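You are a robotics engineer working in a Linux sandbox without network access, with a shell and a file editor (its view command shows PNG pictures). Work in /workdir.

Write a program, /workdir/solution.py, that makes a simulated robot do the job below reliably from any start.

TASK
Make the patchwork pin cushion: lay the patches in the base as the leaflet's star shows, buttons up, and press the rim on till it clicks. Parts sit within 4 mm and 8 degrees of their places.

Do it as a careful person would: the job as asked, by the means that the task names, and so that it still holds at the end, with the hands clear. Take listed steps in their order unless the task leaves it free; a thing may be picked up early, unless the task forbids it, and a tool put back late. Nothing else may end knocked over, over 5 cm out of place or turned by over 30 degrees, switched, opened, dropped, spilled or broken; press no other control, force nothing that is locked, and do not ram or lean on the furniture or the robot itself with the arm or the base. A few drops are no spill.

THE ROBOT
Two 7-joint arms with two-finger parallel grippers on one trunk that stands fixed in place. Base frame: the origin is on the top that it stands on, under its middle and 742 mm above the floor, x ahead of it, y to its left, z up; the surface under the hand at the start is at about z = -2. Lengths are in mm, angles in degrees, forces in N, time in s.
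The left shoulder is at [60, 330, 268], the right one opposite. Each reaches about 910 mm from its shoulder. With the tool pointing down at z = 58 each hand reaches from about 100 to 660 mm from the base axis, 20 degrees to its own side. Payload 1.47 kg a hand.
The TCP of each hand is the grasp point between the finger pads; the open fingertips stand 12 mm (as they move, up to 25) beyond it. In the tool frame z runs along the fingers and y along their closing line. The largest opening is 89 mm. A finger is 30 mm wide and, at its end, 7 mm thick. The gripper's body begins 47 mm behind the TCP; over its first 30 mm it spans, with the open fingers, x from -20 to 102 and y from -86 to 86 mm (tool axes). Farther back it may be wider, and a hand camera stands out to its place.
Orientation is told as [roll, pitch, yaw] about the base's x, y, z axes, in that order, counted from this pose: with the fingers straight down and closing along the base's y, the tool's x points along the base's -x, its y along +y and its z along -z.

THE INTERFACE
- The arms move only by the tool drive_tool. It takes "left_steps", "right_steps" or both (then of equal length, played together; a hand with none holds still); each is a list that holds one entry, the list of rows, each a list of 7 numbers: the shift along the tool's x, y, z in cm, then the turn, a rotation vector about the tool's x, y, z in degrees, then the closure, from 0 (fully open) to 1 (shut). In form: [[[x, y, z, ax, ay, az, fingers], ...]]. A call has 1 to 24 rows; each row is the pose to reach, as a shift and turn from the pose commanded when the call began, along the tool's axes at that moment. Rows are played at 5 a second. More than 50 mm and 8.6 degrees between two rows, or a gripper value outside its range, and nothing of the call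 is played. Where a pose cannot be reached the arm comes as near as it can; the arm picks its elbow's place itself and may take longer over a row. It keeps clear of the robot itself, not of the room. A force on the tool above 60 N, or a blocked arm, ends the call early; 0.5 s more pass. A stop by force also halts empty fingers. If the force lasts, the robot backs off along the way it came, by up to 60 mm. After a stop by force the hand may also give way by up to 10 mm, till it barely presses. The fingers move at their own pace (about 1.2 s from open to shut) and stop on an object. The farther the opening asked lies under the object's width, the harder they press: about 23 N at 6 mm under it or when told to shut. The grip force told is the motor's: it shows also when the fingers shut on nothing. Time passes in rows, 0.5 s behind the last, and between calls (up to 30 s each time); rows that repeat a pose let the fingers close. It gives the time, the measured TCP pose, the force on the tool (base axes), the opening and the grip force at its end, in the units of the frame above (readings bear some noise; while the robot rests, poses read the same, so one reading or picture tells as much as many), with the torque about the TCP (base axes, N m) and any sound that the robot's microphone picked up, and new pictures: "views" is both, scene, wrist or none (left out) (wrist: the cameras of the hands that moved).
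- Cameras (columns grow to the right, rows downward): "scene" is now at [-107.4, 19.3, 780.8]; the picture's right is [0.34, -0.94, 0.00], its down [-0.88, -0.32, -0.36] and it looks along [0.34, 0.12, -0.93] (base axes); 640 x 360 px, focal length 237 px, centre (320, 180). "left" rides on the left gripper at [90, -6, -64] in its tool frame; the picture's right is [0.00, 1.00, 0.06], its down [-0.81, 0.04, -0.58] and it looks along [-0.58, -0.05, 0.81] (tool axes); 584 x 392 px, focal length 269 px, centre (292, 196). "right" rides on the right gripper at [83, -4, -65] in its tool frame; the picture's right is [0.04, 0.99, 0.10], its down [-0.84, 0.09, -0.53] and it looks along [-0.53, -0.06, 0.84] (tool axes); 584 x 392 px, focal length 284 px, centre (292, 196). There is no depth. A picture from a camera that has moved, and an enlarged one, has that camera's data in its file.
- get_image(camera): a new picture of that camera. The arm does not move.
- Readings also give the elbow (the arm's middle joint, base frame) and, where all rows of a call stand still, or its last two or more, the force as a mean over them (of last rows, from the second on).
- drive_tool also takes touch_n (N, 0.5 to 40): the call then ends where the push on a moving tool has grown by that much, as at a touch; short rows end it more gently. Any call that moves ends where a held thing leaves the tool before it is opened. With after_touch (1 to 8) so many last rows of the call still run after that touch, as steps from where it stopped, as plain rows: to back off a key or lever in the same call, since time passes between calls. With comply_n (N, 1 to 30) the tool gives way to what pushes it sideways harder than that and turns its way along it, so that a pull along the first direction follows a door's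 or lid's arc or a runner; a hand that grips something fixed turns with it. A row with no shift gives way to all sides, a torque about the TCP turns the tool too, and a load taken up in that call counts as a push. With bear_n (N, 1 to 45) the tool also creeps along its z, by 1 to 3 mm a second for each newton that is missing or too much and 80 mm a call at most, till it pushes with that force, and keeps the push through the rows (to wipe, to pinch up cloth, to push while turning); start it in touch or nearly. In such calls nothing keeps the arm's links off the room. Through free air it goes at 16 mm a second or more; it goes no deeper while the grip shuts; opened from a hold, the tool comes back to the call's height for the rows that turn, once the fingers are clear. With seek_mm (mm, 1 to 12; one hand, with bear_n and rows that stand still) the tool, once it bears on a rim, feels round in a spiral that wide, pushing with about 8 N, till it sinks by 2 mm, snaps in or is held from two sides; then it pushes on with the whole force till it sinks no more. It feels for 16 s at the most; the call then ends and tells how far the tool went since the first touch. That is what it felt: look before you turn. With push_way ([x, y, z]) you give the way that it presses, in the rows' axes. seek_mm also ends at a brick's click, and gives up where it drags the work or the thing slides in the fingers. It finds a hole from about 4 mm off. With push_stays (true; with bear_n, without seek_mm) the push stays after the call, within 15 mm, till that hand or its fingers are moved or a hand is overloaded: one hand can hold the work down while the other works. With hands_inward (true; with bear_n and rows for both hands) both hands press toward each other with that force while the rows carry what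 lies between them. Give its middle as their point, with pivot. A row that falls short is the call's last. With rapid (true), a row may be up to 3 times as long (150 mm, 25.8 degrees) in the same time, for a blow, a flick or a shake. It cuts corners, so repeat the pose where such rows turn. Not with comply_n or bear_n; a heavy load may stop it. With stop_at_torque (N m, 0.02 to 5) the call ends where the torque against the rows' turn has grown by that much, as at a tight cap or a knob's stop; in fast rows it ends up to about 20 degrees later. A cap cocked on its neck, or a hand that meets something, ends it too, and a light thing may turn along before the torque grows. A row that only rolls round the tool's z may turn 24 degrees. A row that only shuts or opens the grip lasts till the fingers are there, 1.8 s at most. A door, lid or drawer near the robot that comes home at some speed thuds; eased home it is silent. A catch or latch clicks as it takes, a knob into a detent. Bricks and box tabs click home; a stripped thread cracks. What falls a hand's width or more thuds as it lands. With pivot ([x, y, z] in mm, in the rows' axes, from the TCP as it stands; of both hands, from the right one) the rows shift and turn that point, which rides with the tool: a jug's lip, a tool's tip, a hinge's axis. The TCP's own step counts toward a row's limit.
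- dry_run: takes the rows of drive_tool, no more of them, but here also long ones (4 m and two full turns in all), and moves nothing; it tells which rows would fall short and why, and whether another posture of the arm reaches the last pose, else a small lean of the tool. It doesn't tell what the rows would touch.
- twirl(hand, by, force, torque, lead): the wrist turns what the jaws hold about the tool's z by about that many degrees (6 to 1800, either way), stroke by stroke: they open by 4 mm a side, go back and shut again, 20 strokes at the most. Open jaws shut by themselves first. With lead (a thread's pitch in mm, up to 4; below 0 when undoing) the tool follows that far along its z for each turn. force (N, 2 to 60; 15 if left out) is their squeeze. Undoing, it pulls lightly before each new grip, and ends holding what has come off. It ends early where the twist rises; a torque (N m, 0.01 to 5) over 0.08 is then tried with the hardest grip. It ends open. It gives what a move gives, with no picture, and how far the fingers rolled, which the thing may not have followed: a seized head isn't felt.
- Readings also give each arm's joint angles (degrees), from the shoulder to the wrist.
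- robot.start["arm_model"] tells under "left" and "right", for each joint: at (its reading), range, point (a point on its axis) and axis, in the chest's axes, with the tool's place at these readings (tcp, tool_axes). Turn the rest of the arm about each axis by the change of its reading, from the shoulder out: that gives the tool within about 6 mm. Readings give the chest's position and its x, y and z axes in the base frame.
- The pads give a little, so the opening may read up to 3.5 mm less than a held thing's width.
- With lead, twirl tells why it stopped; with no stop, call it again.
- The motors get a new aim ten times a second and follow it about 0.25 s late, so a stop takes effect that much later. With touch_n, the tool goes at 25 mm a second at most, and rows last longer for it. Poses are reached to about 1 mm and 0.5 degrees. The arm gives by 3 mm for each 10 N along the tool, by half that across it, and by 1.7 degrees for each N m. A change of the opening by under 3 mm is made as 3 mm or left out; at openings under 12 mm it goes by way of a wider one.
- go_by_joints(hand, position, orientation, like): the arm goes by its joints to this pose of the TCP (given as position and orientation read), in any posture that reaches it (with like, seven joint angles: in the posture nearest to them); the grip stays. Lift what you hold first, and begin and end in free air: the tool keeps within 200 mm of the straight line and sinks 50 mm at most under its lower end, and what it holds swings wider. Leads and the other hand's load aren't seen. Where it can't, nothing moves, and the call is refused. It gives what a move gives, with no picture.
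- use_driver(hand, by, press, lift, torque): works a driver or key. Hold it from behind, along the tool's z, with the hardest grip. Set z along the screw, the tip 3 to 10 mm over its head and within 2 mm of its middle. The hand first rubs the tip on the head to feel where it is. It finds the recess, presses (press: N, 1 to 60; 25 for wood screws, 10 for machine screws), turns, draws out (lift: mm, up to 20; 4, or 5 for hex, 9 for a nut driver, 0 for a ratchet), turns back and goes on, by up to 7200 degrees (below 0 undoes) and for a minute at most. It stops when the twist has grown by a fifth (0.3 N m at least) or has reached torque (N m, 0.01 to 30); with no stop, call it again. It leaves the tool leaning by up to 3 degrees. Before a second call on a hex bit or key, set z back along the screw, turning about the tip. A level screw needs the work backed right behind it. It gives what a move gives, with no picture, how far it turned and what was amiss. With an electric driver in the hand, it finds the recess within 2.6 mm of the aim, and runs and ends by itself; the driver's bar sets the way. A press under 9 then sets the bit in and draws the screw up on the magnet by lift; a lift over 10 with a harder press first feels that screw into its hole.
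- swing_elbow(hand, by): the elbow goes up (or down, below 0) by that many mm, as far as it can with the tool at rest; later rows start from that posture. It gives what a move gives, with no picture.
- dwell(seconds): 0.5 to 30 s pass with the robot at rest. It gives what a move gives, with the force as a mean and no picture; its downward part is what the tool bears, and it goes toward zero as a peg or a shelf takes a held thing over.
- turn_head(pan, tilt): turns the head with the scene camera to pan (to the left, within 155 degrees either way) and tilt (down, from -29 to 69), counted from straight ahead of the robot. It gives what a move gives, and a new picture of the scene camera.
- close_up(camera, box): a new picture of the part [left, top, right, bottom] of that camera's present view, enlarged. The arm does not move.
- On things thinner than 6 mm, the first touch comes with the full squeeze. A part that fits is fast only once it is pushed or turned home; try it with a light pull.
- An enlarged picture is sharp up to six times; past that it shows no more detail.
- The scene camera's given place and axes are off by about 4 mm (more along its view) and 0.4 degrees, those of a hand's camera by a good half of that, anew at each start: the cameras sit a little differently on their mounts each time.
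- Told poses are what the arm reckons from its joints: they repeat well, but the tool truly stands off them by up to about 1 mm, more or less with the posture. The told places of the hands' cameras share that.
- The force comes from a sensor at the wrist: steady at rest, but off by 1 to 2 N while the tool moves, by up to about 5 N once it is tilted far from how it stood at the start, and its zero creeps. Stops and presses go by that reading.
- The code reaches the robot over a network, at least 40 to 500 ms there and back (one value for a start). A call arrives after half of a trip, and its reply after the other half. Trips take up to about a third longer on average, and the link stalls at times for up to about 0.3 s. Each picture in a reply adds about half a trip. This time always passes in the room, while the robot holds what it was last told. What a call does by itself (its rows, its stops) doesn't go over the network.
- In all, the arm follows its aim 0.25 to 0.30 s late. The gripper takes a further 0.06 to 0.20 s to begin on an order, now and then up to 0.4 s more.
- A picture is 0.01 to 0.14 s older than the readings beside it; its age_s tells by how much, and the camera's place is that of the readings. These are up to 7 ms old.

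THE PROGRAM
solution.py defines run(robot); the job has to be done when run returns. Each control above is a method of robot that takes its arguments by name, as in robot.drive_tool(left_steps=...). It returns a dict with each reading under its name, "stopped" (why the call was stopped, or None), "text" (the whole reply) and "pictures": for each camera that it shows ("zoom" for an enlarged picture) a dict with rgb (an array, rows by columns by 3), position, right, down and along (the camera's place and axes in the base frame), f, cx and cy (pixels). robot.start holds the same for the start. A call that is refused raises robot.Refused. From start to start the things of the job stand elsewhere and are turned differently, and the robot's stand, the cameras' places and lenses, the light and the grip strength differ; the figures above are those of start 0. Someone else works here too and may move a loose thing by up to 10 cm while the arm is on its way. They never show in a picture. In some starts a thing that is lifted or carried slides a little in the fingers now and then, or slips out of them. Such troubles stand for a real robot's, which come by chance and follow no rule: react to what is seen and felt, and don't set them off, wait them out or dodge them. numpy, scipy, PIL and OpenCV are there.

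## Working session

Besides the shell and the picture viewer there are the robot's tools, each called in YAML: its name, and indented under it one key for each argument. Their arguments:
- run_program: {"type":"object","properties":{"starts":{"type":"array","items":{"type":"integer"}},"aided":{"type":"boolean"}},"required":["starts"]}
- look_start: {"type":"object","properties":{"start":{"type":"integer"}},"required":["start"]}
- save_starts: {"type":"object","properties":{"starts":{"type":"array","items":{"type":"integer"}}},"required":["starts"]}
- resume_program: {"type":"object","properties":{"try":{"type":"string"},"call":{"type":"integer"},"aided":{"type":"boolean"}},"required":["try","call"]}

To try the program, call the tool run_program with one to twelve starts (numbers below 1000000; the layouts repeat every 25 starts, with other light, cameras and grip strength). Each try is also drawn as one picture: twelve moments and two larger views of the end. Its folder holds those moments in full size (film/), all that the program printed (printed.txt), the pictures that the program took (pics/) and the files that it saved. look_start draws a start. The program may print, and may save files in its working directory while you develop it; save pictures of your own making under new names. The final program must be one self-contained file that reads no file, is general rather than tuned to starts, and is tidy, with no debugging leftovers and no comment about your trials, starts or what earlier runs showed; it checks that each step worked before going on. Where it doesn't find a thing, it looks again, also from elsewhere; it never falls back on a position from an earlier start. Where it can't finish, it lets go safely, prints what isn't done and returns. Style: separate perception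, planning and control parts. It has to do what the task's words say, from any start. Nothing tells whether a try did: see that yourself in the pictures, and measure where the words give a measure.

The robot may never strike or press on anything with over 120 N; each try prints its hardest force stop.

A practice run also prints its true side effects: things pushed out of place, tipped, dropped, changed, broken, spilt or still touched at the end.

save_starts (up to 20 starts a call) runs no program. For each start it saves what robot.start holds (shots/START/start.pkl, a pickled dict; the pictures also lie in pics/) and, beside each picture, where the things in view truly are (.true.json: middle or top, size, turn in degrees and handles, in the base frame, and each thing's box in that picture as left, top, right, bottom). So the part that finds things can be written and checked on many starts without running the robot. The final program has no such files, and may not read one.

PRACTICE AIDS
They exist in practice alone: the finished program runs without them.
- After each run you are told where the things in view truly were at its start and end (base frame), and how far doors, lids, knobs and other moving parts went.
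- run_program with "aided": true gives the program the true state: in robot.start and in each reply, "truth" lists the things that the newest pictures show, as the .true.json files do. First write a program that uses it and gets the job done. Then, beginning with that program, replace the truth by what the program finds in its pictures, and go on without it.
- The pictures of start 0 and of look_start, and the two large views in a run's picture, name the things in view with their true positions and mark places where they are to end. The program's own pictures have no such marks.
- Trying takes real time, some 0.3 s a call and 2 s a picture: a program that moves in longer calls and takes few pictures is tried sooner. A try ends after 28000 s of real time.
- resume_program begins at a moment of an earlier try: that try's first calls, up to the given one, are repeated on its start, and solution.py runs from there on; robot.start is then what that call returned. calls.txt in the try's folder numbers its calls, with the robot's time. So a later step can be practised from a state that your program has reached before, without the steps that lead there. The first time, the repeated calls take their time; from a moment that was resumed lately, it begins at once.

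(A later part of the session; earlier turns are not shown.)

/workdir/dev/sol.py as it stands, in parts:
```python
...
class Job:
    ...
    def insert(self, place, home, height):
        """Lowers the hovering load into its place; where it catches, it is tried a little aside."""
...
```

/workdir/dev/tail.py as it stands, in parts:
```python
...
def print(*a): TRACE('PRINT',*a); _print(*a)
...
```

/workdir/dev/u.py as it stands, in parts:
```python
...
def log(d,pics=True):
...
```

```bash
cd /workdir && cat dev/logger.py dev/trace.py dev/tail.py dev/u.py dev/tl.py dev/ov3.py dev/pic.py dev/truth.py dev/gj.py; ls runs; ls runs/013* | head -50
```

```text
import pickle as _pk, time as _tm
class Logged:
    def __init__(s,robot):
        s._r=robot; s.start=robot.start; s.Refused=robot.Refused; s._f=open('log.pkl','wb'); s._put('start',{},robot.start)
    def _put(s,name,kw,r):
        r=dict(r)
        if 'pictures' in r: r['pictures']={c:{**{k:v for k,v in p.items() if k!='rgb'},'sum':int(np.asarray(p['rgb']).sum(dtype=np.int64))} for c,p in r['pictures'].items()}
        _pk.dump((name,kw,r),s._f); s._f.flush()
    def __getattr__(s,name):
        f=getattr(s._r,name)
        def g(**kw):
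            try: r=f(**kw)
            except s._r.Refused as e: s._put(name,kw,{'refused':str(e)}); raise
            s._put(name,kw,r); return r
        return g

np.set_printoptions(precision=1,suppress=True,linewidth=200)
_tf=[None,0,0.]
def _fmt(x):
    if isinstance(x,Pose): return '<%.1f %.1f %.1f y%.1f t%.1f>'%(*x.p,x.yaw,x.tilt)
    if isinstance(x,Fit): return 'fit%s s%.2f v%.2f'%(_fmt(x.pose),x.score,x.seen)
    if isinstance(x,(float,np.floating)): return '%.1f'%x
    return str(x)
def TRACE(*a):
    s=' '.join(map(_fmt,a))
    if _tf[0]: _tf[0].write('#%d %.0fs %s\n'%(_tf[1],_tf[2],s)); _tf[0].flush()
    else: _print(s)
_print=print

_run=run
def print(*a): TRACE('PRINT',*a); _print(*a)
def run(robot):
    _tf[0]=open('trace.txt','w'); _tf[1]=-1
    put=Logged._put
    def _put(s,n,kw,r): _tf[1]+=1; _tf[2]=r.get('time',_tf[2]); put(s,n,kw,r); r.get('heard') and TRACE('HEARD',r['heard']); (r.get('stopped') and 'as much as was asked' not in r['stopped']) and TRACE('STOP',n,r['stopped'])
    Logged._put=_put
    _run(Logged(robot))
import json,cv2,numpy as np
def load(f):
    p=json.load(open(f+'.json')); p={k:(np.array(v) if isinstance(v,list) else v) for k,v in p.items()}; p['rgb']=cv2.imread(f+'.png')[:,:,::-1].copy(); return p
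def proj(p,P):
    d=np.asarray(P,float)-p['position']; z=d@p['along']
    return np.stack([p['cx']+p['f']*(d@p['right'])/z, p['cy']+p['f']*(d@p['down'])/z],-1)
def back(p,uv,z):
    uv=np.asarray(uv,float)
    r=p['along']+((uv[...,0]-p['cx'])/p['f'])[...,None]*p['right']+((uv[...,1]-p['cy'])/p['f'])[...,None]*p['down']
    return p['position']+r*((z-p['position'][2])/r[...,2])[...,None]
def rect(p,c,yaw,half,s):
    a=np.radians(yaw); n=int(2*half*s)
    u,v=np.meshgrid((np.arange(n)+.5)/s-half,half-(np.arange(n)+.5)/s)
    P=np.array(c)+u[...,None]*[np.cos(a),np.sin(a),0]+v[...,None]*[-np.sin(a),np.cos(a),0]
    q=proj(p,P).astype('f4')-.5
    return cv2.remap(p['rgb'],q[...,0],q[...,1],cv2.INTER_CUBIC)
def grid(im,half,s,step):
    im=im.copy(); o=im.copy()
    for k in range(-int(half//step),int(half//step)+1):
        x=int((half+k*step)*s); cv2.line(o,(x,0),(x,9999),(0,255,255),1); cv2.line(o,(0,x),(9999,x),(0,255,255),1)
    return cv2.addWeighted(im,.7,o,.3,0)
def save(f,im): cv2.imwrite(f,np.clip(im,0,255).astype('u1')[:,:,::-1])
import pickle,glob,os
def log(d,pics=True):
    f=open(d+'/log.pkl','rb'); L=[]
    while True:
        try: L.append(pickle.load(f))
        except Exception: break
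    if pics:
        ix=d+'/index.pkl'
        try: S=pickle.load(open(f'/tmp/ix_{os.path.basename(d)}.pkl','rb'))
        except Exception:
            S={int(cv2.imread(x).sum(dtype=np.int64)):os.path.abspath(x) for x in glob.glob(d+'/pics/*.png')}; pickle.dump(S,open(f'/tmp/ix_{os.path.basename(d)}.pkl','wb'))
        class Pic(dict):
            def __missing__(s,k):
                if k=='rgb': return cv2.imread(s['file'])[:,:,::-1].copy()
                raise KeyError(k)
        for n,kw,r in L:
            for c in r.get('pictures',{}):
                r['pictures'][c]=Pic(r['pictures'][c],file=S.get(r['pictures'][c]['sum']))
    return L
def things(L):
    th={}
    for n,kw,r in L:
        for t in r.get('truth') or []: th[(t['name'],tuple(t['centre']))]=t
    return list(th.values())
from sol import *
import u
from head import ori
np.set_printoptions(precision=1,suppress=True,linewidth=200)
def true_part(t):
    c=np.array(t['centre'],float); n=t['name']
    if 'square' in n: return 'sq',Pose.flat(c-13*UP,t['yaw'])
    if 'three' in n: return 'tr',Pose.flat(Pose.flat(c-9*UP,t['yaw']).out([-4.5,-4.5,0]),t['yaw']+45)
    if 'rim' in n: return 'rim',Pose.flat(c-10*UP,t['yaw'])
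    if 'cushion base' in n: return 'base',Pose.flat(c-11*UP,t['yaw'])
    if 'leaflet' in n: return 'leaflet',Pose.flat(c-133*UP,t['yaw'])
    if 'board' in n: return 'board',Pose.flat(c-4*UP,t['yaw'])
    return n,Pose.flat(c,0)
def balls(L,r,hands=HANDS,grow=4):
    B=[]
    for h in hands:
        K=Kinematics(L[0][2]['arm_model'][h],L[0][2]['chest position']); B.append(Balls(K.spheres(r[h+'_joint angles'])[0],K.radii+grow))
    return B
def draw(im,v,shape,pose,col=(0,255,0),s=1):
    P=pose.out(shape.outline(pose.into(v.camera.p))); P=P[v.shows(P).all(1)]
    for a,b in ((v.project(P)*s-.5)*16).astype(int): cv2.line(im,tuple(a),tuple(b),col,1,cv2.LINE_AA,4)
import sys; sys.path.insert(0,'/workdir/dev')
from tl import *
import re
class Rp:
    def __init__(s,run):
        s.L=u.log('/workdir/runs/'+run); s.run=run
        class R: start=s.L[0][2]
        s.link=Link(R); s.arms={h:Arm(s.link,h) for h in HANDS}
        for a in s.arms.values(): a.calibrate(a.lens)
        s.T=[l.rstrip() for l in open('/workdir/runs/'+run+'/trace.txt')]
    def at(s,c):
        for n,kw,r in s.L[:c+1]: s.link.readings.update({k:v for k,v in r.items() if k!='pictures'})
    def view(s,c):
        s.at(c); n,kw,r=s.L[c]; v=View.of(list(r['pictures'].values())[0])
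        if kw.get('camera','scene')=='scene': return v,None
        a=s.arms[kw['camera']]; tool=a.pose
        v=replace(v,camera=v.camera.moved(-tool.R@a.camera_error))
        return v.behind([a.bulk(11),*finger_bulk(tool,a.opening)]),a
    def lines(s,pat):
        return [(int(l.split()[0][1:]),l) for l in s.T if re.search(pat,l)]
def poses(l): return [Pose.flat([float(x) for x in m[:3]],float(m[3])) for m in re.findall(r'<(\S+) (\S+) (\S+) y(\S+) t',l)]
def tile(T,nc,w=560,out='/workdir/dev/m.png'):
    T=[cv2.resize(t,None,fx=w/max(t.shape[:2]),fy=w/max(t.shape[:2]),interpolation=cv2.INTER_AREA) for t in T]; H=max(t.shape[0] for t in T)
    T=[np.pad(t,((0,H-t.shape[0]),(0,w-t.shape[1]),(0,0))) for t in T]
    while len(T)%nc: T.append(T[0]*0)
    u.save(out,np.vstack([np.hstack(T[i:i+nc]) for i in range(0,len(T),nc)]))
def img(v): return np.ascontiguousarray(v.rgb.astype('u1'))
# pic.py run call... : montage of pictures of these calls
import sys; sys.path.insert(0,'/workdir/dev')
import u,cv2,numpy as np
d='/workdir/runs/'+sys.argv[1]; L=u.log(d); nc=int(sys.argv[2]); T=[]
for c in sys.argv[3:]:
    c=int(c)
    while not L[c][2].get('pictures'): c-=1
    p=list(L[c][2]['pictures'].values())[0]; im=cv2.imread(p['file']); s=560/max(im.shape[:2]); im=cv2.resize(im,None,fx=s,fy=s,interpolation=cv2.INTER_AREA)
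    t=np.zeros((560,560,3),'u1'); t[:im.shape[0],:im.shape[1]]=im; cv2.putText(t,'#%d'%c,(4,16),0,0.55,(0,255,0),2); T.append((t,im.shape[0]))
H=max(h for t,h in T); T=[t[:H] for t,h in T]
while len(T)%nc: T.append(T[0]*0)
cv2.imwrite('/workdir/dev/m.png',np.vstack([np.hstack(T[i:i+nc]) for i in range(0,len(T),nc)]))
from tl import *
import json,glob,pickle,os
def layout(n):
    T=[]; z0=None
    for s in range(n,65,25):
        for f in glob.glob(f'/workdir/shots/{s}/pics/*.true.json'): T+=[(s,t) for t in json.load(open(f))['things']]
    if n<12: T+=[(n,t) for t in u.things(u.log(f'/workdir/runs/006_start{n}',False))]
    P=[]
    for s,t in T:
        if 'centre' not in t: continue
        k,p=true_part(t)
        if k in('sq','tr','rim','base','leaflet','board') and not any(k==a and apart(p.p,b.p)<(25 if k in('sq','tr') else 200) for a,b in P): P.append((k,p))
    D=dict(P)
    if 'board' not in D: D['board']=D['base']@Pose.flat([0,45,-8],0)
    if 'base' not in D: P.append(('base',D['board']@Pose.flat([0,-45,8],0)))
    if 'leaflet' not in D: P.append(('leaflet',D['board']@Pose.flat([-70,275,0],0)))
    return P,D['board'].p[2]
import sys; sys.path.insert(0,'/workdir/dev')
from tl import *
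np.set_printoptions(precision=0,suppress=True,linewidth=200)
L=u.log('/workdir/runs/'+sys.argv[1],False); a,b=int(sys.argv[2]),int(sys.argv[3]); last={}
for i,(n,kw,r) in enumerate(L):
    if n=='go_by_joints' and a<=i<=b:
        h=kw['hand']; A=np.array
        print(i,h,'from',A(last[h+'_position']),A(last[h+'_joint angles']),'to',A(kw['position']),A(kw['orientation']),A(kw['like']),'REFUSED' if 'refused' in r else ('dq',A(r[h+'_joint angles'])-kw['like'],'dp',A(r[h+'_position'])-kw['position'],round(r['time']-last['time'],1)))
    last.update(r)
003_start0
004_start0
005_start0
006_start0
006_start1
006_start10
006_start11
006_start2
006_start3
006_start4
006_start5
006_start6
006_start7
006_start8
006_start9
009_start0
010_start0
011_start1
011_start2
011_start6
012_start2
013_start0
013_start1
013_start2
013_start3
013_start4
013_start5
013_start6
013_start7
014_start0
015_start0
016_start0
017_start2
runs/013_start0:
calls.txt
film
film.png
log.pkl
pics
printed.txt
solution.py
trace.txt

runs/013_start1:
calls.txt
film
film.png
log.pkl
pics
printed.txt
solution.py
trace.txt

runs/013_start2:
calls.txt
film
film.png
log.pkl
pics
printed.txt
solution.py
trace.txt

runs/013_start3:
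calls.txt
film
film.png
log.pkl
pics
printed.txt
solution.py
trace.txt

runs/013_start4:
calls.txt
film
film.png
log.pkl
pics
printed.txt
solution.py
trace.txt
```

```bash
cd /workdir && grep -v plainly runs/013_start3/trace.txt | tail -60; echo ------; grep -v plainly runs/013_start4/trace.txt | tail -30; echo -----; grep -v plainly runs/013_start5/trace.txt | tail -70
```

```text
#232 384s base fit<316.6 71.9 3.9 y84.3 t0.0> s0.72 v0.14 <0.5 0.1 -0.0 y0.0 t0.0>
#234 388s lower <0.9 0.6 6.1 y-0.1 t0.3> [-0.7  1.1 -0.1]
#237 390s load fit<372.7 58.3 34.8 y129.6 t0.2> s0.73 v0.90 <-0.1 0.1 -0.0 y0.4 t0.0>
#238 390s base fit<316.7 71.9 4.1 y84.3 t0.0> s0.71 v0.13 <0.0 -0.1 0.2 y0.0 t0.0>
#240 394s lower <-0.5 -0.3 10.9 y0.3 t0.2> [-0.7  0.1  0.7]
#243 396s load fit<372.6 56.0 34.2 y129.2 t0.1> s0.75 v0.90 <-0.0 -0.1 -0.0 y0.1 t0.0>
#244 396s base fit<316.8 71.8 3.7 y84.3 t0.0> s0.71 v0.13 <-0.1 -0.1 -0.4 y-0.0 t0.0>
#246 400s lower <0.2 -0.9 12.9 y-0.0 t0.2> [-0.3  1.8  0.6]
#249 402s load fit<370.6 56.9 33.4 y129.0 t0.2> s0.74 v0.90 <-0.3 0.3 -0.0 y-0.3 t0.0>
#250 402s base fit<316.8 71.7 3.8 y84.3 t0.0> s0.71 v0.13 <-0.1 -0.1 0.1 y0.0 t0.0>
#252 407s lower <-0.4 0.6 3.5 y-0.3 t0.2> [-0.3  0.6  1. ]
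#253 408s slid <2.7 1.2 3.6 y0.4 t0.3> [-4.3  2.2  1. ]
#256 412s base fit<316.7 71.4 3.7 y84.4 t0.0> s0.76 v0.30 <-0.3 0.1 -0.1 y0.1 t0.0>
#256 412s laid cream fit<373.1 54.3 13.7 y129.3 t0.0> s0.60 v1.00 [-1.6  0.1  0. ] -0.1 1.0
#258 414s inspect cream <474.5 111.7 3.0 y132.2 t0.0> [0.94] fit<477.0 116.6 4.3 y133.4 t0.0> s0.66 v1.00
#260 420s pick touch True -0.7 0.0
#262 422s gripped 11.2 12.0
#265 427s load fit<331.0 126.9 75.4 y-140.9 t3.8> s0.70 v0.80 <2.0 -0.1 3.3 y-0.4 t3.8>
#266 427s base fit<317.6 71.0 3.5 y84.4 t0.0> s0.78 v0.30 <-0.3 -0.9 -0.2 y-0.0 t0.0>
#268 429s load fit<331.2 126.1 34.5 y-140.3 t1.8> s0.77 v0.90 <1.3 0.1 1.0 y0.3 t2.0>
#269 429s base fit<317.8 71.6 3.6 y84.4 t0.0> s0.76 v0.13 <0.6 -0.1 0.1 y0.0 t0.0>
#271 432s lower <0.1 0.1 14.2 y0.1 t0.1> [-0.5  0.1  0.1]
#274 435s load fit<332.7 129.1 33.7 y-140.7 t0.1> s0.75 v0.80 <-0.7 0.1 0.0 y-0.2 t0.0>
#275 435s base fit<318.1 71.3 3.6 y84.4 t0.0> s0.77 v0.14 <-0.2 -0.4 0.1 y0.1 t0.0>
#277 438s lower <0.0 0.2 14.9 y-0.1 t0.1> [-0.2  0.3  0.2]
#280 440s load fit<331.5 125.8 33.7 y-140.8 t0.4> s0.74 v0.90 <0.2 -0.1 0.0 y-0.0 t0.0>
#281 440s base fit<317.8 71.2 3.7 y84.5 t0.0> s0.76 v0.13 <-0.1 0.3 0.0 y0.0 t0.0>
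#283 444s lower <-0.0 -0.1 11.2 y-0.3 t0.4> [-0.1  0.4  0.1]
#286 446s load fit<330.5 128.1 33.1 y-140.5 t0.1> s0.73 v0.90 <-0.1 -0.1 -0.0 y-0.3 t0.0>
#287 446s base fit<318.2 71.4 3.6 y84.5 t0.0> s0.76 v0.14 <0.2 -0.4 -0.1 y-0.0 t0.0>
#289 449s lower <-0.4 -0.1 15.3 y-0.0 t0.1> [-0.4  0.4  0. ]
#292 452s load fit<333.1 125.7 33.6 y-140.9 t0.1> s0.73 v0.90 <0.2 -0.2 -0.0 y-0.4 t0.0>
#293 452s base fit<317.8 71.5 3.4 y84.5 t0.0> s0.77 v0.13 <0.0 0.4 -0.2 y0.0 t0.0>
#295 455s lower <0.0 -0.7 13.1 y0.1 t0.1> [-0.7 -0.1  0.4]
#298 457s load fit<330.9 125.0 33.9 y-140.3 t0.4> s0.73 v0.90 <-0.1 0.1 -0.0 y0.2 t0.0>
#299 457s base fit<318.0 71.4 3.5 y84.5 t0.0> s0.76 v0.13 <-0.1 -0.2 0.1 y-0.0 t0.0>
#301 462s lower <0.5 1.2 4.4 y0.2 t0.4> [-0.4  0.   0.1]
#302 464s slid <4.6 1.0 4.2 y0.2 t1.2> [-4.7 -7.4  3.3]
#305 467s base fit<317.6 71.2 3.6 y84.3 t0.0> s0.82 v0.30 <-0.2 0.3 0.1 y-0.2 t0.0>
#305 467s laid cream fit<334.0 129.0 13.8 y-139.3 t1.7> s0.67 v1.00 [ 1.2 -0.6  0.3] 1.4 1.0
#308 476s inspect cream <-39.0 -214.4 3.0 y-11.9 t0.0> [0.76, 0.47, 0.46] fit<-31.3 -216.4 -10.8 y-11.2 t0.0> s0.63 v1.00
#310 482s pick touch True 6.2 30.0
#311 484s PRINT Trying again: the fingers did not come down on a cream patch as they should
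#314 486s inspect cream <-31.3 -216.4 -10.8 y-11.2 t0.0> [0.85, 0.5] fit<-31.4 -216.3 -10.3 y-11.3 t0.0> s0.64 v1.00
#316 492s pick touch True 5.3 30.0
#317 494s PRINT Trying again: the fingers did not come down on a cream patch as they should
#320 496s inspect cream <-31.4 -216.3 -10.3 y-11.3 t0.0> [0.85, 0.51, 0.41] fit<-31.2 -216.5 -10.2 y-11.4 t0.0> s0.64 v1.00
#322 502s pick touch True 5.3 30.0
#323 504s PRINT Trying again: the fingers did not come down on a cream patch as they should
#326 506s inspect cream <-31.2 -216.5 -10.2 y-11.4 t0.0> [0.85] fit<-31.2 -216.3 -10.4 y-11.4 t0.0> s0.65 v1.00
#328 512s pick touch True 5.0 30.0
#330 515s gripped 10.4 9.9
#334 521s load fit<261.4 88.3 71.7 y-48.8 t9.6> s0.68 v0.60 <-1.6 0.5 0.2 y2.0 t9.5>
#335 521s base fit<317.5 72.2 3.6 y84.4 t0.0> s0.66 v0.44 <1.0 0.3 -0.0 y0.1 t0.0>
#337 522s load fit<260.6 88.5 71.7 y-48.6 t8.7> s0.70 v0.60 <-0.1 0.5 -0.0 y0.0 t0.0>
#338 522s base fit<317.6 72.2 3.4 y84.4 t0.0> s0.67 v0.44 <-0.0 -0.1 -0.1 y0.0 t0.0>
#341 526s lower <-2.8 -0.1 58.5 y2.1 t8.7> [0.3 1.4 0.2]
#344 528s load fit<257.5 91.7 76.5 y-53.0 t8.3> s0.00 v0.00 <-4.6 -0.1 -0.7 y-3.9 t0.6>
#344 528s PRINT Trying again: a cream patch is not seen clearly in the fingers
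#344 528s PRINT Not done: a cream patch is not seen clearly in the fingers
------
#234 406s load fit<301.1 -1.6 30.3 y55.5 t0.1> s0.64 v0.80 <-0.2 0.0 -0.0 y0.0 t0.0>
#235 406s base fit<297.2 55.3 0.1 y10.6 t0.0> s0.76 v0.16 <-0.3 -0.1 0.1 y-0.0 t0.0>
#237 411s lower <0.2 0.8 4.5 y-0.1 t0.2> [-0.3  1.3 -0.5]
#238 413s slid <2.2 -0.4 6.5 y0.1 t0.7> [ 0.9  4.5 -0.3]
#241 417s base fit<297.3 54.0 -0.1 y10.6 t0.0> s0.73 v0.31 <-0.1 -1.3 -0.2 y-0.0 t0.0>
#241 417s laid cream fit<297.1 -7.9 5.5 y56.9 t1.1> s0.68 v1.00 [-1.6 -3.  -4.4] 1.3 1.0
#243 420s inspect cream <440.5 138.2 3.0 y149.0 t0.0> [0.89] fit<438.1 143.1 0.5 y149.5 t0.0> s0.68 v1.00
#245 427s pick touch True -0.3 0.0
#247 429s gripped 10.9 11.5
#250 437s load fit<238.9 54.4 68.8 y-35.9 t4.2> s0.63 v0.80 <-0.6 1.3 1.1 y-1.6 t4.2>
#251 437s base fit<296.8 53.5 -0.4 y10.6 t0.0> s0.73 v0.31 <-0.5 -0.4 -0.3 y0.0 t0.0>
#253 439s load fit<240.0 52.5 29.6 y-34.8 t0.2> s0.69 v0.80 <-0.2 0.1 0.0 y-0.4 t0.0>
#254 439s base fit<296.7 53.7 -0.1 y10.6 t0.0> s0.75 v0.16 <-0.1 0.3 0.3 y-0.0 t0.0>
#256 445s lower <0.1 0.6 1.3 y0.1 t0.2> [-0.4  0.   0.5]
#257 447s slid <1.6 0.5 1.3 y-0.0 t0.1> [ 3.1 -0.3 -0.2]
#260 450s base fit<296.9 53.8 -0.2 y10.5 t0.0> s0.78 v0.30 <0.2 0.1 -0.1 y-0.0 t0.0>
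#260 450s laid cream fit<237.8 51.4 9.8 y-32.8 t0.0> s0.57 v1.00 [-0.6 -1.5  0. ] 1.7 1.0
#267 464s inspect cream <191.4 -343.9 3.0 y-95.6 t0.0> [0.82, 0.45] fit<194.0 -342.7 -10.2 y-95.1 t0.0> s0.60 v1.00
#269 468s pick touch False 23.4 15.0
#270 470s PRINT Trying again: the fingers did not come down on a cream patch as they should
#273 473s inspect cream <194.0 -342.7 -10.2 y-95.1 t0.0> [0.88, 0.48] fit<194.2 -342.8 -10.3 y-95.1 t0.0> s0.58 v1.00
#275 477s pick touch False 24.5 15.0
#276 479s PRINT Trying again: the fingers did not come down on a cream patch as they should
#279 482s inspect cream <194.2 -342.8 -10.3 y-95.1 t0.0> [0.88, 0.42] fit<194.1 -342.7 -10.5 y-95.0 t0.0> s0.58 v1.00
#281 486s pick touch False 24.8 15.0
#282 487s PRINT Trying again: the fingers did not come down on a cream patch as they should
#285 490s inspect cream <194.1 -342.7 -10.5 y-95.0 t0.0> [0.87, 0.51] fit<194.3 -342.7 -10.8 y-95.0 t0.0> s0.57 v1.00
#287 494s pick touch False 24.5 15.0
#288 496s PRINT Trying again: the fingers did not come down on a cream patch as they should
#288 496s PRINT Not done: the fingers did not come down on a cream patch as they should
-----
#368 532s gripped 10.3 15.7
#371 536s load fit<386.8 132.8 78.0 y125.6 t4.4> s0.53 v0.90 <-5.3 0.8 2.5 y-2.0 t4.1>
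#372 536s base fit<324.9 155.6 7.1 y82.5 t0.0> s0.68 v0.27 <-0.0 2.9 -0.0 y0.1 t0.0>
#374 538s load fit<379.6 138.8 36.8 y127.8 t0.2> s0.57 v0.90 <0.1 0.5 -0.0 y0.5 t0.0>
#375 538s base fit<325.6 155.4 7.3 y82.5 t0.0> s0.79 v0.13 <-0.1 -0.7 0.2 y0.0 t0.0>
#377 542s lower <-0.4 -0.1 2.6 y0.3 t0.2> [-0.1 -0.4  0.7]
#378 544s slid <-0.0 0.5 2.8 y-0.1 t0.3> [0.1 0.  0.7]
#381 547s base fit<325.4 155.7 7.3 y82.4 t0.0> s0.56 v0.30 <0.3 0.2 -0.0 y-0.1 t0.0>
#381 547s laid cream fit<382.3 137.6 17.3 y127.5 t0.0> s0.61 v1.00 [-0.5 -0.9  0. ] 0.1 1.0
#384 550s base fit<326.1 156.1 7.3 y82.5 t0.0> s0.58 v0.51 <0.5 -0.6 0.0 y0.1 t0.0>
#388 557s spread [10.   0.4 -0.7] [-0.5 -3.7  0. ]
#389 560s spread [-11.    0.7  -0.2] [-0.1 -0.2  0.4]
#390 562s spread [-0.3 11.4  0.2] [-0.2 -0.8  0.2]
#391 564s spread [ -0.3 -10.8  -0. ] [ 0.2 -0.6  0.2]
#394 568s base fit<326.3 156.4 7.3 y82.5 t0.0> s0.59 v0.51 <0.3 -0.1 0.0 y-0.0 t0.0>
#394 568s laid red fit<323.2 196.2 17.3 y37.3 t0.0> s0.69 v1.00 [ 1.  -1.6 -0. ] -0.2 0.9
#394 568s laid red fit<282.9 151.5 17.7 y128.1 t5.3> s0.66 v1.00 [-0.6  4.2  0.4] 0.6 0.9
#394 568s laid red fit<327.9 116.9 17.3 y-143.6 t0.0> s0.48 v0.72 [-0.9  3.1  0. ] -1.2 0.4
#394 568s laid red fit<369.0 159.6 15.5 y-52.2 t5.3> s0.60 v1.00 [-1.2 -3.9 -1.8] 0.3 0.8
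#397 573s inspect yellow <495.0 296.1 3.0 y-1.1 t0.0> [0.9] fit<489.6 290.4 7.3 y-1.6 t0.0> s0.69 v1.00
#399 579s pick touch True -0.4 0.0
#401 581s gripped 13.3 28.1
#404 586s load fit<326.9 156.1 75.6 y-7.3 t0.1> s0.67 v0.75 <0.0 -1.0 0.0 y0.0 t0.0>
#405 586s base fit<325.8 156.1 7.1 y82.4 t0.0> s0.70 v0.41 <-0.4 0.5 -0.2 y-0.1 t0.0>
#407 589s load fit<326.2 156.4 37.2 y-8.0 t0.1> s0.68 v0.77 <0.1 0.8 -0.0 y-0.4 t0.0>
#408 589s base fit<326.2 156.0 7.2 y82.5 t0.0> s0.68 v0.39 <0.0 -0.4 0.2 y0.1 t0.0>
#410 594s lower <0.3 -0.2 -0.5 y-0.2 t0.1> [-0.1 -0.5  0.8]
#413 597s base fit<325.9 156.2 7.2 y82.4 t0.0> s0.75 v0.44 <0.2 0.3 -0.1 y-0.1 t0.0>
#413 597s laid yellow fit<326.0 155.8 17.2 y-7.5 t0.0> s0.71 v1.00 [-0.4 -0.2  0. ] 0.1 0.9
#415 599s base fit<326.8 156.6 6.8 y82.5 t0.0> s0.73 v0.55 <0.5 -0.9 -0.4 y0.1 t0.0>
#415 599s laid cream fit<344.5 215.2 9.1 y-142.5 t1.1> s0.68 v1.00 [ 2.5 -0.1 -7.6] -0.0 1.0
#415 599s laid cream fit<308.8 99.3 16.8 y37.9 t0.0> s0.64 v1.00 [-1.2  0.5 -0. ] 0.4 1.0
#415 599s laid cream fit<268.6 174.2 11.2 y-51.3 t0.9> s0.73 v1.00 [ 0.1  2.1 -5.6] 1.1 1.0
#415 599s laid yellow fit<327.1 156.2 16.8 y-7.4 t0.0> s0.69 v1.00 [-0.3 -0.3  0. ] 0.1 0.9
#415 599s laid red fit<323.8 196.9 16.8 y37.5 t0.0> s0.65 v1.00 [ 1.5 -1.7  0. ] -0.0 0.8
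#415 599s laid red fit<284.4 152.3 18.6 y128.4 t5.1> s0.64 v1.00 [0.1 3.4 1.9] 0.8 0.8
#415 599s laid blue fit<379.0 198.6 20.8 y-7.2 t2.0> s0.71 v1.00 [0.4 1.7 4.1] 0.2 1.0
#415 599s laid red fit<331.6 118.0 16.8 y-142.2 t0.0> s0.58 v1.00 [0.4 0.1 0. ] 0.3 0.8
#415 599s laid blue fit<368.0 102.3 21.2 y-8.8 t6.7> s0.60 v1.00 [-0.4  0.1  4.4] -1.3 1.0
#415 599s laid blue fit<284.3 211.0 16.8 y-8.2 t0.0> s0.59 v1.00 [0.5 1.2 0. ] -0.8 1.0
#415 599s laid red fit<369.1 161.4 18.3 y-52.1 t4.7> s0.69 v1.00 [ 0.4 -3.2  1.5] 0.4 0.8
#415 599s laid blue fit<273.4 115.7 22.8 y-7.2 t1.4> s0.69 v0.89 [ 0.5 -0.4  6.1] 0.2 0.9
#415 599s laid cream fit<382.2 138.6 16.8 y127.3 t0.0> s0.61 v1.00 [-0.7  0.7 -0. ] -0.2 1.0
#418 604s inspect rim <433.0 -135.0 2.2 y65.5 t0.0> [] None
#418 604s PRINT Trying again: the rim is not where it was seen
#421 607s look_out [410. -60.  15.] 39 ['rim']
#424 613s look_out [110. 330.  15.] 9 ['rim']
#427 619s look_out [560.  30.  15.] 29 ['rim']
#439 626s survey <672.8 202.7 0.7 y-94.2 t0.0> <673.0 202.5 0.6 y-94.3 t0.0> []
#443 652s inspect rim <432.9 -134.9 2.3 y65.5 t0.0> [] None
#443 652s PRINT Trying again: the rim is not where it was seen
#446 655s look_out [410. -60.  15.] 41 ['rim']
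#448 659s look_out [590. 180.  15.] 27 ['rim']
#450 663s look_out [320.   0.  15.] 37 ['rim']
#462 670s survey <672.7 202.7 0.8 y-94.4 t0.0> <673.0 202.5 0.6 y-94.3 t0.0> ['rim']
#464 693s look_out [200. 420.  15.] 22 ['rim']
#466 697s look_out [590. 300.  15.] 24 ['rim']
#468 701s look_out [50.  0. 15.] 31 ['rim']
#480 708s survey <672.9 202.7 0.7 y-94.2 t0.0> <673.1 202.5 0.6 y-94.3 t0.0> ['rim']
#480 708s PRINT Trying again: a rim part is nowhere to be seen
#483 733s look_out [650.  60.  15.] 17 ['rim']
#485 739s look_out [ 50. 270.  15.] 9 ['rim']
#491 751s look_out [560.   0.  15.] 29 ['rim']
#503 759s survey <672.9 202.7 0.7 y-94.3 t0.0> <673.1 202.5 0.6 y-94.4 t0.0> ['rim']
#507 785s look_out [710. 210.  15.] 6 ['rim']
#513 797s look_out [620. 390.  15.] 19 ['rim']
#515 800s look_out [260. 570.  15.] 21 ['rim']
#527 806s survey <672.8 202.7 0.7 y-94.3 t0.0> <673.1 202.5 0.6 y-94.3 t0.0> ['rim']
#527 806s PRINT Trying again: a rim part is nowhere to be seen
#527 806s PRINT Not done: a rim part is nowhere to be seen
```

View /workdir/runs/013_start5/film.png

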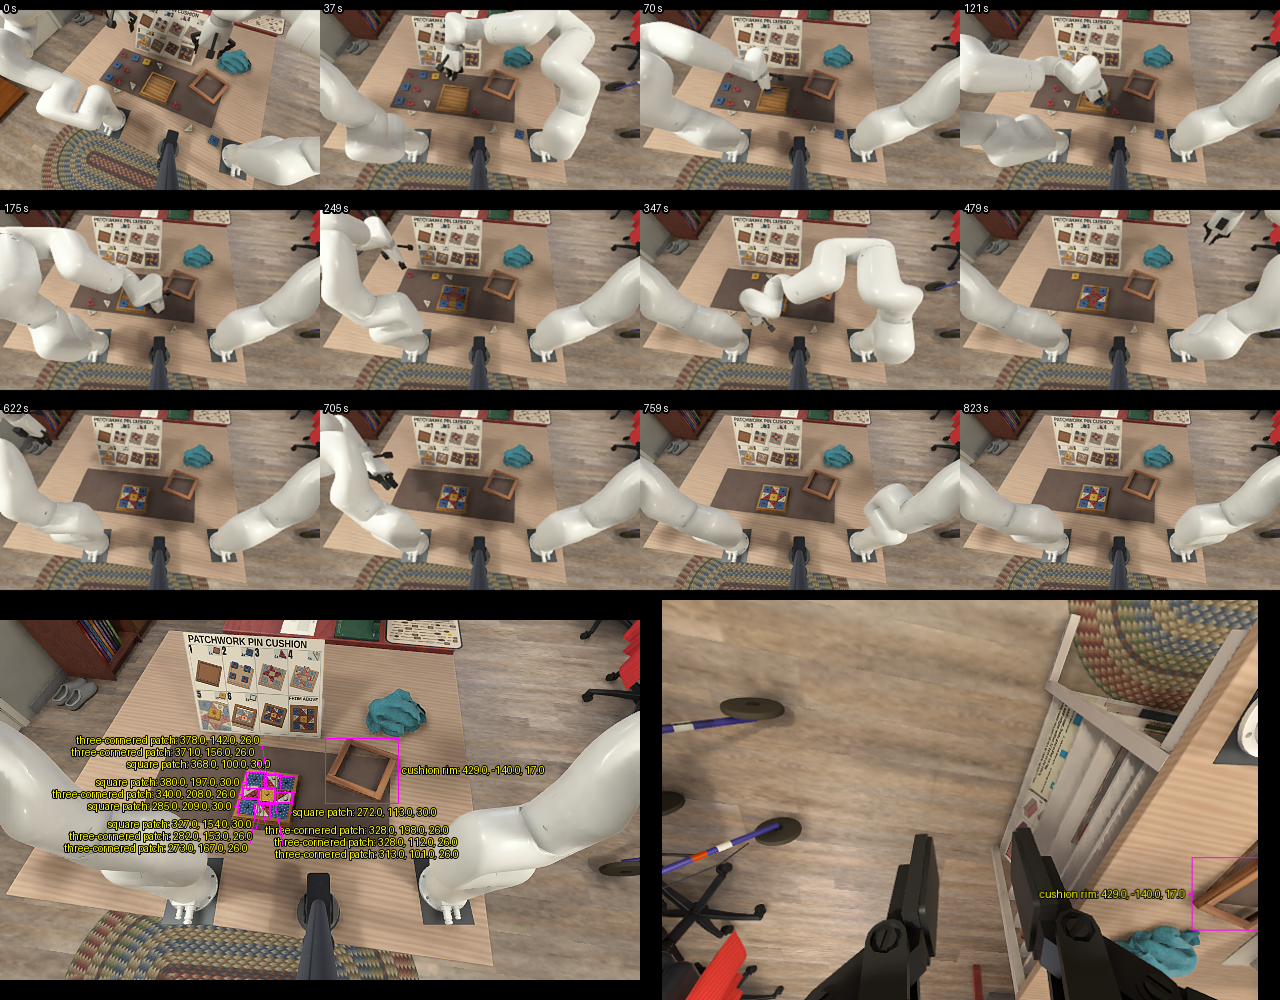

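```bash
cd /workdir && python dev/pic.py 013_start5 2 418 443 && cp dev/m.png dev/m2.png; cd dev; cat > /tmp/a.py <<'E'
import sys; sys.path.insert(0,'/workdir/dev')
import u, numpy as np
for run,rng in (('013_start3',range(326,345)),('013_start4',range(265,272))):
    L=u.log('/workdir/runs/'+run,False)
    for i in rng:
        n,kw,r=L[i]
        print(i,n,{k:(v if 'steps' not in k else (len(v[0]),np.round(v[0][-1],1).tolist())) for k,v in kw.items() if k not in('position','orientation','like')}, r.get('stopped'))
        if 'right_position' in r: print('    ',r['right_position'],r['right_orientation'],r['right_joint angles'])
        if n=='drive_tool' and i in (269,268,336,339,340,341): print(r['text'][:600])
E
python /tmp/a.py
```

```text
326 close_up {'camera': 'right', 'box': [202, 114, 361, 272]} None
327 drive_tool {'right_steps': (7, [-0.0, -0.0, 5.8, -0.0, -0.0, 0.0, 0.7])} None
     [-44.5, -213.9, 52.7] [0.0, 30.0, 168.5] [107.2, -22.9, 44.0, 167.9, 5.0, 57.3, 152.7]
328 drive_tool {'right_steps': (16, [-0.0, 0.0, 2.8, -0.0, 0.0, -0.0, 0.7]), 'touch_n': 3.0} stopped in row 12 (right hand): the force on the tool changed by as much as was asked; the commanded pose now lies on the row's line, as far along as the tool got
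     [-36.6, -214.9, 37.9] [0.1, 30.0, 168.5] [105.3, -20.1, 45.4, 169.7, 3.6, 52.9, 153.9]
329 drive_tool {'right_steps': (2, [0.3, 0.0, 0.0, 0.1, 0.0, -0.1, 0.7])} None
     [-34.4, -216.1, 38.6] [0.0, 30.0, 168.5] [105.8, -21.0, 45.0, 170.1, 4.2, 53.3, 153.4]
330 drive_tool {'right_steps': (1, [0.0, 0.0, 0.0, 0.0, 0.0, 0.0, 0.9])} None
     [-35.7, -215.6, 39.9] [0.0, 29.9, 169.0] [106.1, -21.3, 45.0, 170.0, 4.3, 53.5, 153.0]
331 drive_tool {'right_steps': (9, [-0.2, -0.0, -7.4, 0.0, 0.0, 0.0, 0.9])} None
     [-72.9, -208.4, 102.8] [0.0, 29.9, 169.0] [108.5, -28.4, 42.8, 160.3, 6.7, 69.4, 150.1]
332 go_by_joints {'hand': 'right'} None
     [84.8, -91.3, 120.4] [-3.9, 18.1, 142.5] [83.9, -30.9, 13.8, 163.4, -10.6, 56.8, 138.7]
333 go_by_joints {'hand': 'right'} None
     [259.2, 90.2, 116.8] [-0.1, 29.8, 129.6] [78.5, 19.9, -3.3, 111.2, -24.5, 69.0, 138.6]
334 close_up {'camera': 'right', 'box': [208, 192, 377, 360]} None
335 close_up {'camera': 'right', 'box': [46, 0, 414, 364]} None
336 drive_tool {'right_steps': (6, [-2.4, -0.0, 3.2, -0.8, 9.5, 1.7, 0.9])} None
     [257.7, 90.6, 116.8] [0.1, 30.8, 129.8] [79.0, 20.6, -3.2, 110.4, -24.9, 70.2, 138.9]
time: 522.3
left_position: [60.6, 808.6, 331.0]
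left_orientation: [-0.1, 0.0, -2.4]
left_wrist_force: [0.5, -0.5, 0.6]
left_wrist_torque: [0.08, 0.08, -0.01]
left_opening: 23.7
left_grip_force: 0.3
left_joint angles: [-42.3, 0.0, -47.7, 100.0, 0.0, 80.1, 87.7]
left_elbow: [60.2, 382.1, 561.0]
right_position: [257.7, 90.6, 116.8]
right_orientation: [0.1, 30.8, 129.8]
right_wrist_force: [0.2, 1.3, 0.5]
right_wrist_torque: [-0.13, 0.06, -0.04]
right_opening: 10.4
right_grip_force: 9.8
right_joint angles: [79.0, 20.6, -3.2, 110.4, -24.9, 70.2, 138.9]
right_elbow: [91.9, -181.0, 524.0]
right hand o
337 close_up {'camera': 'right', 'box': [206, 188, 375, 361]} None
338 close_up {'camera': 'right', 'box': [45, 5, 412, 368]} None
339 drive_tool {'right_steps': (4, [-2.5, -0.0, 3.3, -0.8, 8.6, 1.8, 0.9])} None
     [257.4, 90.8, 117.0] [0.1, 30.8, 129.9] [79.0, 20.6, -3.2, 110.3, -24.9, 70.3, 138.9]
time: 523.6
left_position: [60.6, 808.6, 331.0]
left_orientation: [-0.1, 0.0, -2.4]
left_wrist_force: [0.5, -0.6, 0.6]
left_wrist_torque: [0.1, 0.08, -0.01]
left_opening: 23.7
left_grip_force: 0.0
left_joint angles: [-42.3, 0.0, -47.7, 100.0, 0.0, 80.1, 87.7]
left_elbow: [60.2, 382.1, 561.0]
right_position: [257.4, 90.8, 117.0]
right_orientation: [0.1, 30.8, 129.9]
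right_wrist_force: [0.2, 1.2, 0.2]
right_wrist_torque: [-0.14, 0.06, -0.06]
right_opening: 10.4
right_grip_force: 10.4
right_joint angles: [79.0, 20.6, -3.2, 110.3, -24.9, 70.3, 138.9]
right_elbow: [91.9, -181.0, 524.0]
right hand o
340 drive_tool {'right_steps': (24, [-2.0, -0.0, 3.0, -0.5, 4.9, 1.1, 0.9]), 'touch_n': 3.0} None
     [257.4, 90.8, 117.0] [0.1, 30.8, 129.9] [79.0, 20.6, -3.2, 110.3, -24.9, 70.3, 138.9]
time: 524.9
left_position: [60.6, 808.6, 331.0]
left_orientation: [-0.1, 0.0, -2.4]
left_wrist_force: [0.7, -0.5, 0.5]
left_wrist_torque: [0.08, 0.12, -0.01]
left_opening: 23.7
left_grip_force: 0.1
left_joint angles: [-42.3, 0.0, -47.7, 100.0, 0.0, 80.1, 87.7]
left_elbow: [60.2, 382.1, 561.0]
right_position: [257.4, 90.8, 117.0]
right_orientation: [0.1, 30.8, 129.9]
right_wrist_force: [0.3, 1.3, 0.2]
right_wrist_torque: [-0.16, 0.06, -0.06]
right_opening: 10.4
right_grip_force: 10.4
right_joint angles: [79.0, 20.6, -3.2, 110.3, -24.9, 70.3, 138.9]
right_elbow: [91.9, -181.0, 524.0]
right hand 
341 drive_tool {'right_steps': (18, [-3.5, -0.0, 5.2, -0.9, 8.6, 1.9, 0.9]), 'touch_n': 3.0} None
     [257.4, 90.8, 117.0] [0.1, 30.8, 129.9] [79.0, 20.6, -3.2, 110.3, -24.9, 70.3, 138.9]
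time: 525.8
left_position: [60.6, 808.6, 331.0]
left_orientation: [-0.1, 0.0, -2.4]
left_wrist_force: [0.7, -0.4, 0.5]
left_wrist_torque: [0.06, 0.11, -0.01]
left_opening: 23.7
left_grip_force: 0.1
left_joint angles: [-42.3, 0.0, -47.7, 100.0, 0.0, 80.1, 87.7]
left_elbow: [60.2, 382.1, 561.0]
right_position: [257.4, 90.8, 117.0]
right_orientation: [0.1, 30.8, 129.9]
right_wrist_force: [0.3, 1.4, 0.2]
right_wrist_torque: [-0.16, 0.05, -0.06]
right_opening: 10.4
right_grip_force: 9.3
right_joint angles: [79.0, 20.6, -3.2, 110.3, -24.9, 70.3, 138.9]
right_elbow: [91.9, -181.0, 524.0]
right hand o
342 drive_tool {'right_steps': (2, [0.3, 0.0, -0.4, 0.0, 0.0, 0.0, 0.9])} None
     [257.4, 90.3, 121.5] [0.1, 30.8, 129.9] [79.0, 20.1, -3.2, 110.2, -24.8, 70.8, 138.7]
343 drive_tool {'right_steps': (7, [-2.7, -0.1, 3.6, -0.9, 8.6, 1.9, 0.9])} None
     [257.4, 90.4, 121.5] [-0.3, 31.1, 129.1] [79.2, 20.3, -3.2, 110.1, -25.0, 71.0, 139.5]
344 close_up {'camera': 'right', 'box': [205, 188, 373, 361]} None
265 go_by_joints {'hand': 'left'} None
     [60.8, -808.6, 330.2] [0.0, 0.1, 0.0] [-3.2, -2.3, -85.2, 100.3, -2.4, 79.9, 91.9]
266 go_by_joints {'hand': 'left'} None
     [60.8, -808.8, 330.2] [0.1, 0.1, 0.1] [-2.9, -1.3, -86.1, 100.3, -1.4, 79.9, 91.1]
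267 close_up {'camera': 'left', 'box': [221, 92, 401, 266]} None
268 drive_tool {'left_steps': (6, [-0.5, -0.2, 6.4, 0.1, 0.0, -0.5, 0.7])} None
     [60.7, -808.9, 330.1] [0.1, 0.1, 0.1] [-2.9, -1.2, -86.2, 100.3, -1.3, 79.9, 91.0]
time: 467.0
left_position: [195.1, -335.8, 56.2]
left_orientation: [0.1, 14.9, 85.0]
left_wrist_force: [-0.1, 0.2, 0.2]
left_wrist_torque: [-0.02, -0.02, 0.01]
left_opening: 23.0
left_grip_force: 0.1
left_joint angles: [75.1, 43.0, 3.1, 88.8, 4.5, 34.2, -21.3]
left_elbow: [118.0, 98.8, 447.1]
left hand out of reach, approached as far as the arm can: row 5 (row 5: the arm would meet the robot's body; short by 6.0 mm and 0.0 degrees)
right_position: [60.7, -808.9, 330.1]
right_orientation: [0.1, 0.1, 0.1]
right_wrist_force: [-0.4, 0.1, 0.2]
right_wrist_torque: [-0.02, -0.04, -0.01]
right_opening
269 drive_tool {'left_steps': (17, [-0.0, 0.0, 3.0, 0.1, 0.1, 0.1, 0.7]), 'touch_n': 3.0} None
     [60.7, -808.9, 330.1] [0.1, 0.1, 0.1] [-2.9, -1.2, -86.2, 100.3, -1.3, 79.9, 91.0]
time: 468.4
left_position: [195.3, -334.9, 55.4]
left_orientation: [0.1, 14.9, 85.0]
left_wrist_force: [-0.1, 0.5, 0.4]
left_wrist_torque: [-0.04, -0.02, 0.01]
left_opening: 23.0
left_grip_force: 0.1
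left_joint angles: [75.1, 42.9, 3.1, 89.0, 4.5, 34.0, -21.4]
left_elbow: [119.0, 99.0, 447.0]
left hand out of reach, approached as far as the arm can: row 3 (row 3: the arm would meet the robot's body; short by 5.0 mm and 0.0 degrees)
right_position: [60.7, -808.9, 330.1]
right_orientation: [0.1, 0.1, 0.1]
right_wrist_force: [-0.4, 0.2, 0.1]
right_wrist_torque: [-0.03, -0.04, -0.01]
right_opening
270 drive_tool {'left_steps': (5, [0.0, 0.1, -4.7, 0.1, 0.1, 0.1, 0.7])} None
     [60.7, -808.9, 330.1] [0.1, 0.1, 0.1] [-2.9, -1.2, -86.3, 100.2, -1.3, 79.9, 91.0]
271 drive_tool {'left_steps': (2, [0.1, 0.0, -0.5, 0.0, 0.0, 0.0, 0.7])} None
     [60.7, -808.9, 330.1] [0.1, 0.1, 0.1] [-2.9, -1.2, -86.3, 100.3, -1.3, 79.9, 91.0]
```

View /workdir/dev/m2.png

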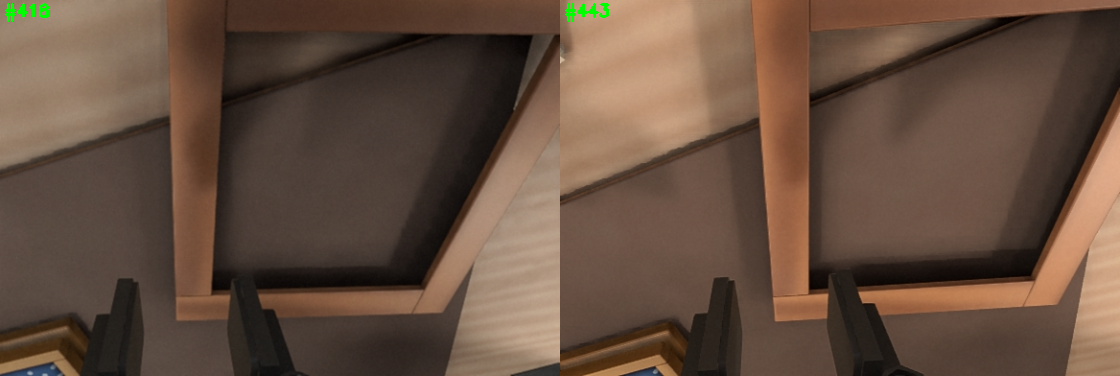

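```bash
cd /workdir; cat > /tmp/a.py <<'E'
import sys,glob,os; sys.path.insert(0,'/workdir/dev')
import u, numpy as np
for d in sorted(glob.glob('/workdir/runs/01[13]*')):
    L=u.log(d,False)
    for i,(n,kw,r) in enumerate(L):
        for l in r.get('text','').split('\n'):
            if 'out of reach' in l:
                h=l.split()[0]
                print(os.path.basename(d),i,n,r[h+'_position'],r[h+'_orientation'],r[h+'_joint angles'],l[:250])
L=u.log('/workdir/runs/013_start3',False)
print(L[336][2].keys()); print(L[336][2]['text'])
print(L[333][2]['text'])
E
python /tmp/a.py
```

```text
013_start3 336 drive_tool [257.7, 90.6, 116.8] [0.1, 30.8, 129.8] [79.0, 20.6, -3.2, 110.4, -24.9, 70.2, 138.9] right hand out of reach, approached as far as the arm can: row 1 (row 1: the arm would meet the other arm; short by 2.0 mm and 4.0 degrees)
013_start3 339 drive_tool [257.4, 90.8, 117.0] [0.1, 30.8, 129.9] [79.0, 20.6, -3.2, 110.3, -24.9, 70.3, 138.9] right hand out of reach, approached as far as the arm can: row 1 (row 1: the arm would meet the other arm; short by 14.0 mm and 3.0 degrees)
013_start3 340 drive_tool [257.4, 90.8, 117.0] [0.1, 30.8, 129.9] [79.0, 20.6, -3.2, 110.3, -24.9, 70.3, 138.9] right hand out of reach, approached as far as the arm can: row 3 (row 3: the arm would meet the other arm; short by 4.0 mm and 1.0 degrees)
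013_start3 341 drive_tool [257.4, 90.8, 117.0] [0.1, 30.8, 129.9] [79.0, 20.6, -3.2, 110.3, -24.9, 70.3, 138.9] right hand out of reach, approached as far as the arm can: row 1 (row 1: the arm would meet the other arm; short by 37.0 mm and 5.0 degrees)
013_start3 343 drive_tool [257.4, 90.4, 121.5] [-0.3, 31.1, 129.1] [79.2, 20.3, -3.2, 110.1, -25.0, 71.0, 139.5] right hand out of reach, approached as far as the arm can: row 1 (row 1: the arm would meet the other arm; short by 2.0 mm and 4.0 degrees)
013_start4 268 drive_tool [195.1, -335.8, 56.2] [0.1, 14.9, 85.0] [75.1, 43.0, 3.1, 88.8, 4.5, 34.2, -21.3] left hand out of reach, approached as far as the arm can: row 5 (row 5: the arm would meet the robot's body; short by 6.0 mm and 0.0 degrees)
013_start4 269 drive_tool [195.3, -334.9, 55.4] [0.1, 14.9, 85.0] [75.1, 42.9, 3.1, 89.0, 4.5, 34.0, -21.4] left hand out of reach, approached as far as the arm can: row 3 (row 3: the arm would meet the robot's body; short by 5.0 mm and 0.0 degrees)
013_start4 274 drive_tool [195.8, -335.3, 56.5] [0.1, 14.9, 85.0] [74.5, 42.9, 3.8, 88.9, 3.7, 34.1, -20.9] left hand out of reach, approached as far as the arm can: row 5 (row 5: the arm would meet the robot's body; short by 6.0 mm and 0.0 degrees)
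013_start4 275 drive_tool [195.7, -335.1, 56.5] [0.1, 14.9, 85.0] [74.5, 42.9, 3.8, 89.0, 3.7, 34.1, -20.9] left hand out of reach, approached as far as the arm can: row 2 (row 2: the arm would meet the robot's body; short by 3.0 mm and 0.0 degrees)
013_start4 280 drive_tool [195.4, -335.8, 56.5] [0.1, 14.9, 85.0] [75.4, 43.0, 2.7, 88.8, 5.0, 34.2, -21.6] left hand out of reach, approached as far as the arm can: row 5 (row 5: the arm would meet the robot's body; short by 6.0 mm and 0.0 degrees)
013_start4 281 drive_tool [195.4, -335.5, 56.6] [0.1, 14.9, 85.0] [75.4, 42.9, 2.7, 88.9, 5.0, 34.2, -21.6] left hand out of reach, approached as far as the arm can: row 2 (row 2: the arm would meet the robot's body; short by 3.0 mm and 0.0 degrees)
013_start4 286 drive_tool [195.6, -335.3, 55.5] [0.0, 15.1, 85.0] [74.8, 42.9, 3.4, 89.1, 4.2, 33.8, -21.2] left hand out of reach, approached as far as the arm can: row 5 (row 5: the arm would meet the robot's body; short by 6.0 mm and 0.0 degrees)
013_start4 287 drive_tool [195.9, -335.2, 56.0] [0.0, 15.1, 85.0] [74.8, 42.9, 3.4, 89.2, 4.2, 33.7, -21.2] left hand out of reach, approached as far as the arm can: row 2 (row 2: the arm would meet the robot's body; short by 4.0 mm and 0.0 degrees)
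dict_keys(['stopped', 'text', 'time', 'left_position', 'left_orientation', 'left_wrist_force', 'left_wrist_torque', 'left_opening', 'left_grip_force', 'left_joint angles', 'left_elbow', 'right_position', 'right_orientation', 'right_wrist_force', 'right_wrist_torque', 'right_opening', 'right_grip_force', 'right_joint angles', 'right_elbow', 'right hand out of reach, approached as far as the arm can', "right joints allow a turn about the tool's z of", 'chest position', 'chest axes', 'head pan, tilt', 'pictures'])
time: 522.3
left_position: [60.6, 808.6, 331.0]
left_orientation: [-0.1, 0.0, -2.4]
left_wrist_force: [0.5, -0.5, 0.6]
left_wrist_torque: [0.08, 0.08, -0.01]
left_opening: 23.7
left_grip_force: 0.3
left_joint angles: [-42.3, 0.0, -47.7, 100.0, 0.0, 80.1, 87.7]
left_elbow: [60.2, 382.1, 561.0]
right_position: [257.7, 90.6, 116.8]
right_orientation: [0.1, 30.8, 129.8]
right_wrist_force: [0.2, 1.3, 0.5]
right_wrist_torque: [-0.13, 0.06, -0.04]
right_opening: 10.4
right_grip_force: 9.8
right_joint angles: [79.0, 20.6, -3.2, 110.4, -24.9, 70.2, 138.9]
right_elbow: [91.9, -181.0, 524.0]
right hand out of reach, approached as far as the arm can: row 1 (row 1: the arm would meet the other arm; short by 2.0 mm and 4.0 degrees)
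right joints allow a turn about the tool's z of: [40.0, -170.0]
chest position: [-0.1, -0.2, 267.9]
chest axes: [[1.0, 0.0, 0.0], [0.0, 1.0, 0.0], [0.0, 0.0, 1.0]]
head pan, tilt: [-0.1, 61.9]
time: 520.8
left_position: [60.6, 808.7, 331.1]
left_orientation: [-0.1, 0.0, -2.4]
left_wrist_force: [0.7, -0.6, 0.6]
left_wrist_torque: [0.1, 0.1, -0.01]
left_opening: 23.7
left_grip_force: 0.1
left_joint angles: [-42.3, 0.0, -47.7, 100.0, 0.0, 80.1, 87.7]
left_elbow: [60.1, 383.1, 561.0]
right_position: [259.2, 90.2, 116.8]
right_orientation: [-0.1, 29.8, 129.6]
right_wrist_force: [0.4, 1.0, 1.0]
right_wrist_torque: [-0.05, 0.1, -0.04]
right_opening: 10.4
right_grip_force: 9.8
right_joint angles: [78.5, 19.9, -3.3, 111.2, -24.5, 69.0, 138.6]
right_elbow: [92.8, -184.0, 526.0]
chest position: [-0.1, -0.2, 267.9]
chest axes: [[1.0, 0.0, 0.0], [0.0, 1.0, 0.0], [0.0, 0.0, 1.0]]
head pan, tilt: [-0.1, 61.9]
```

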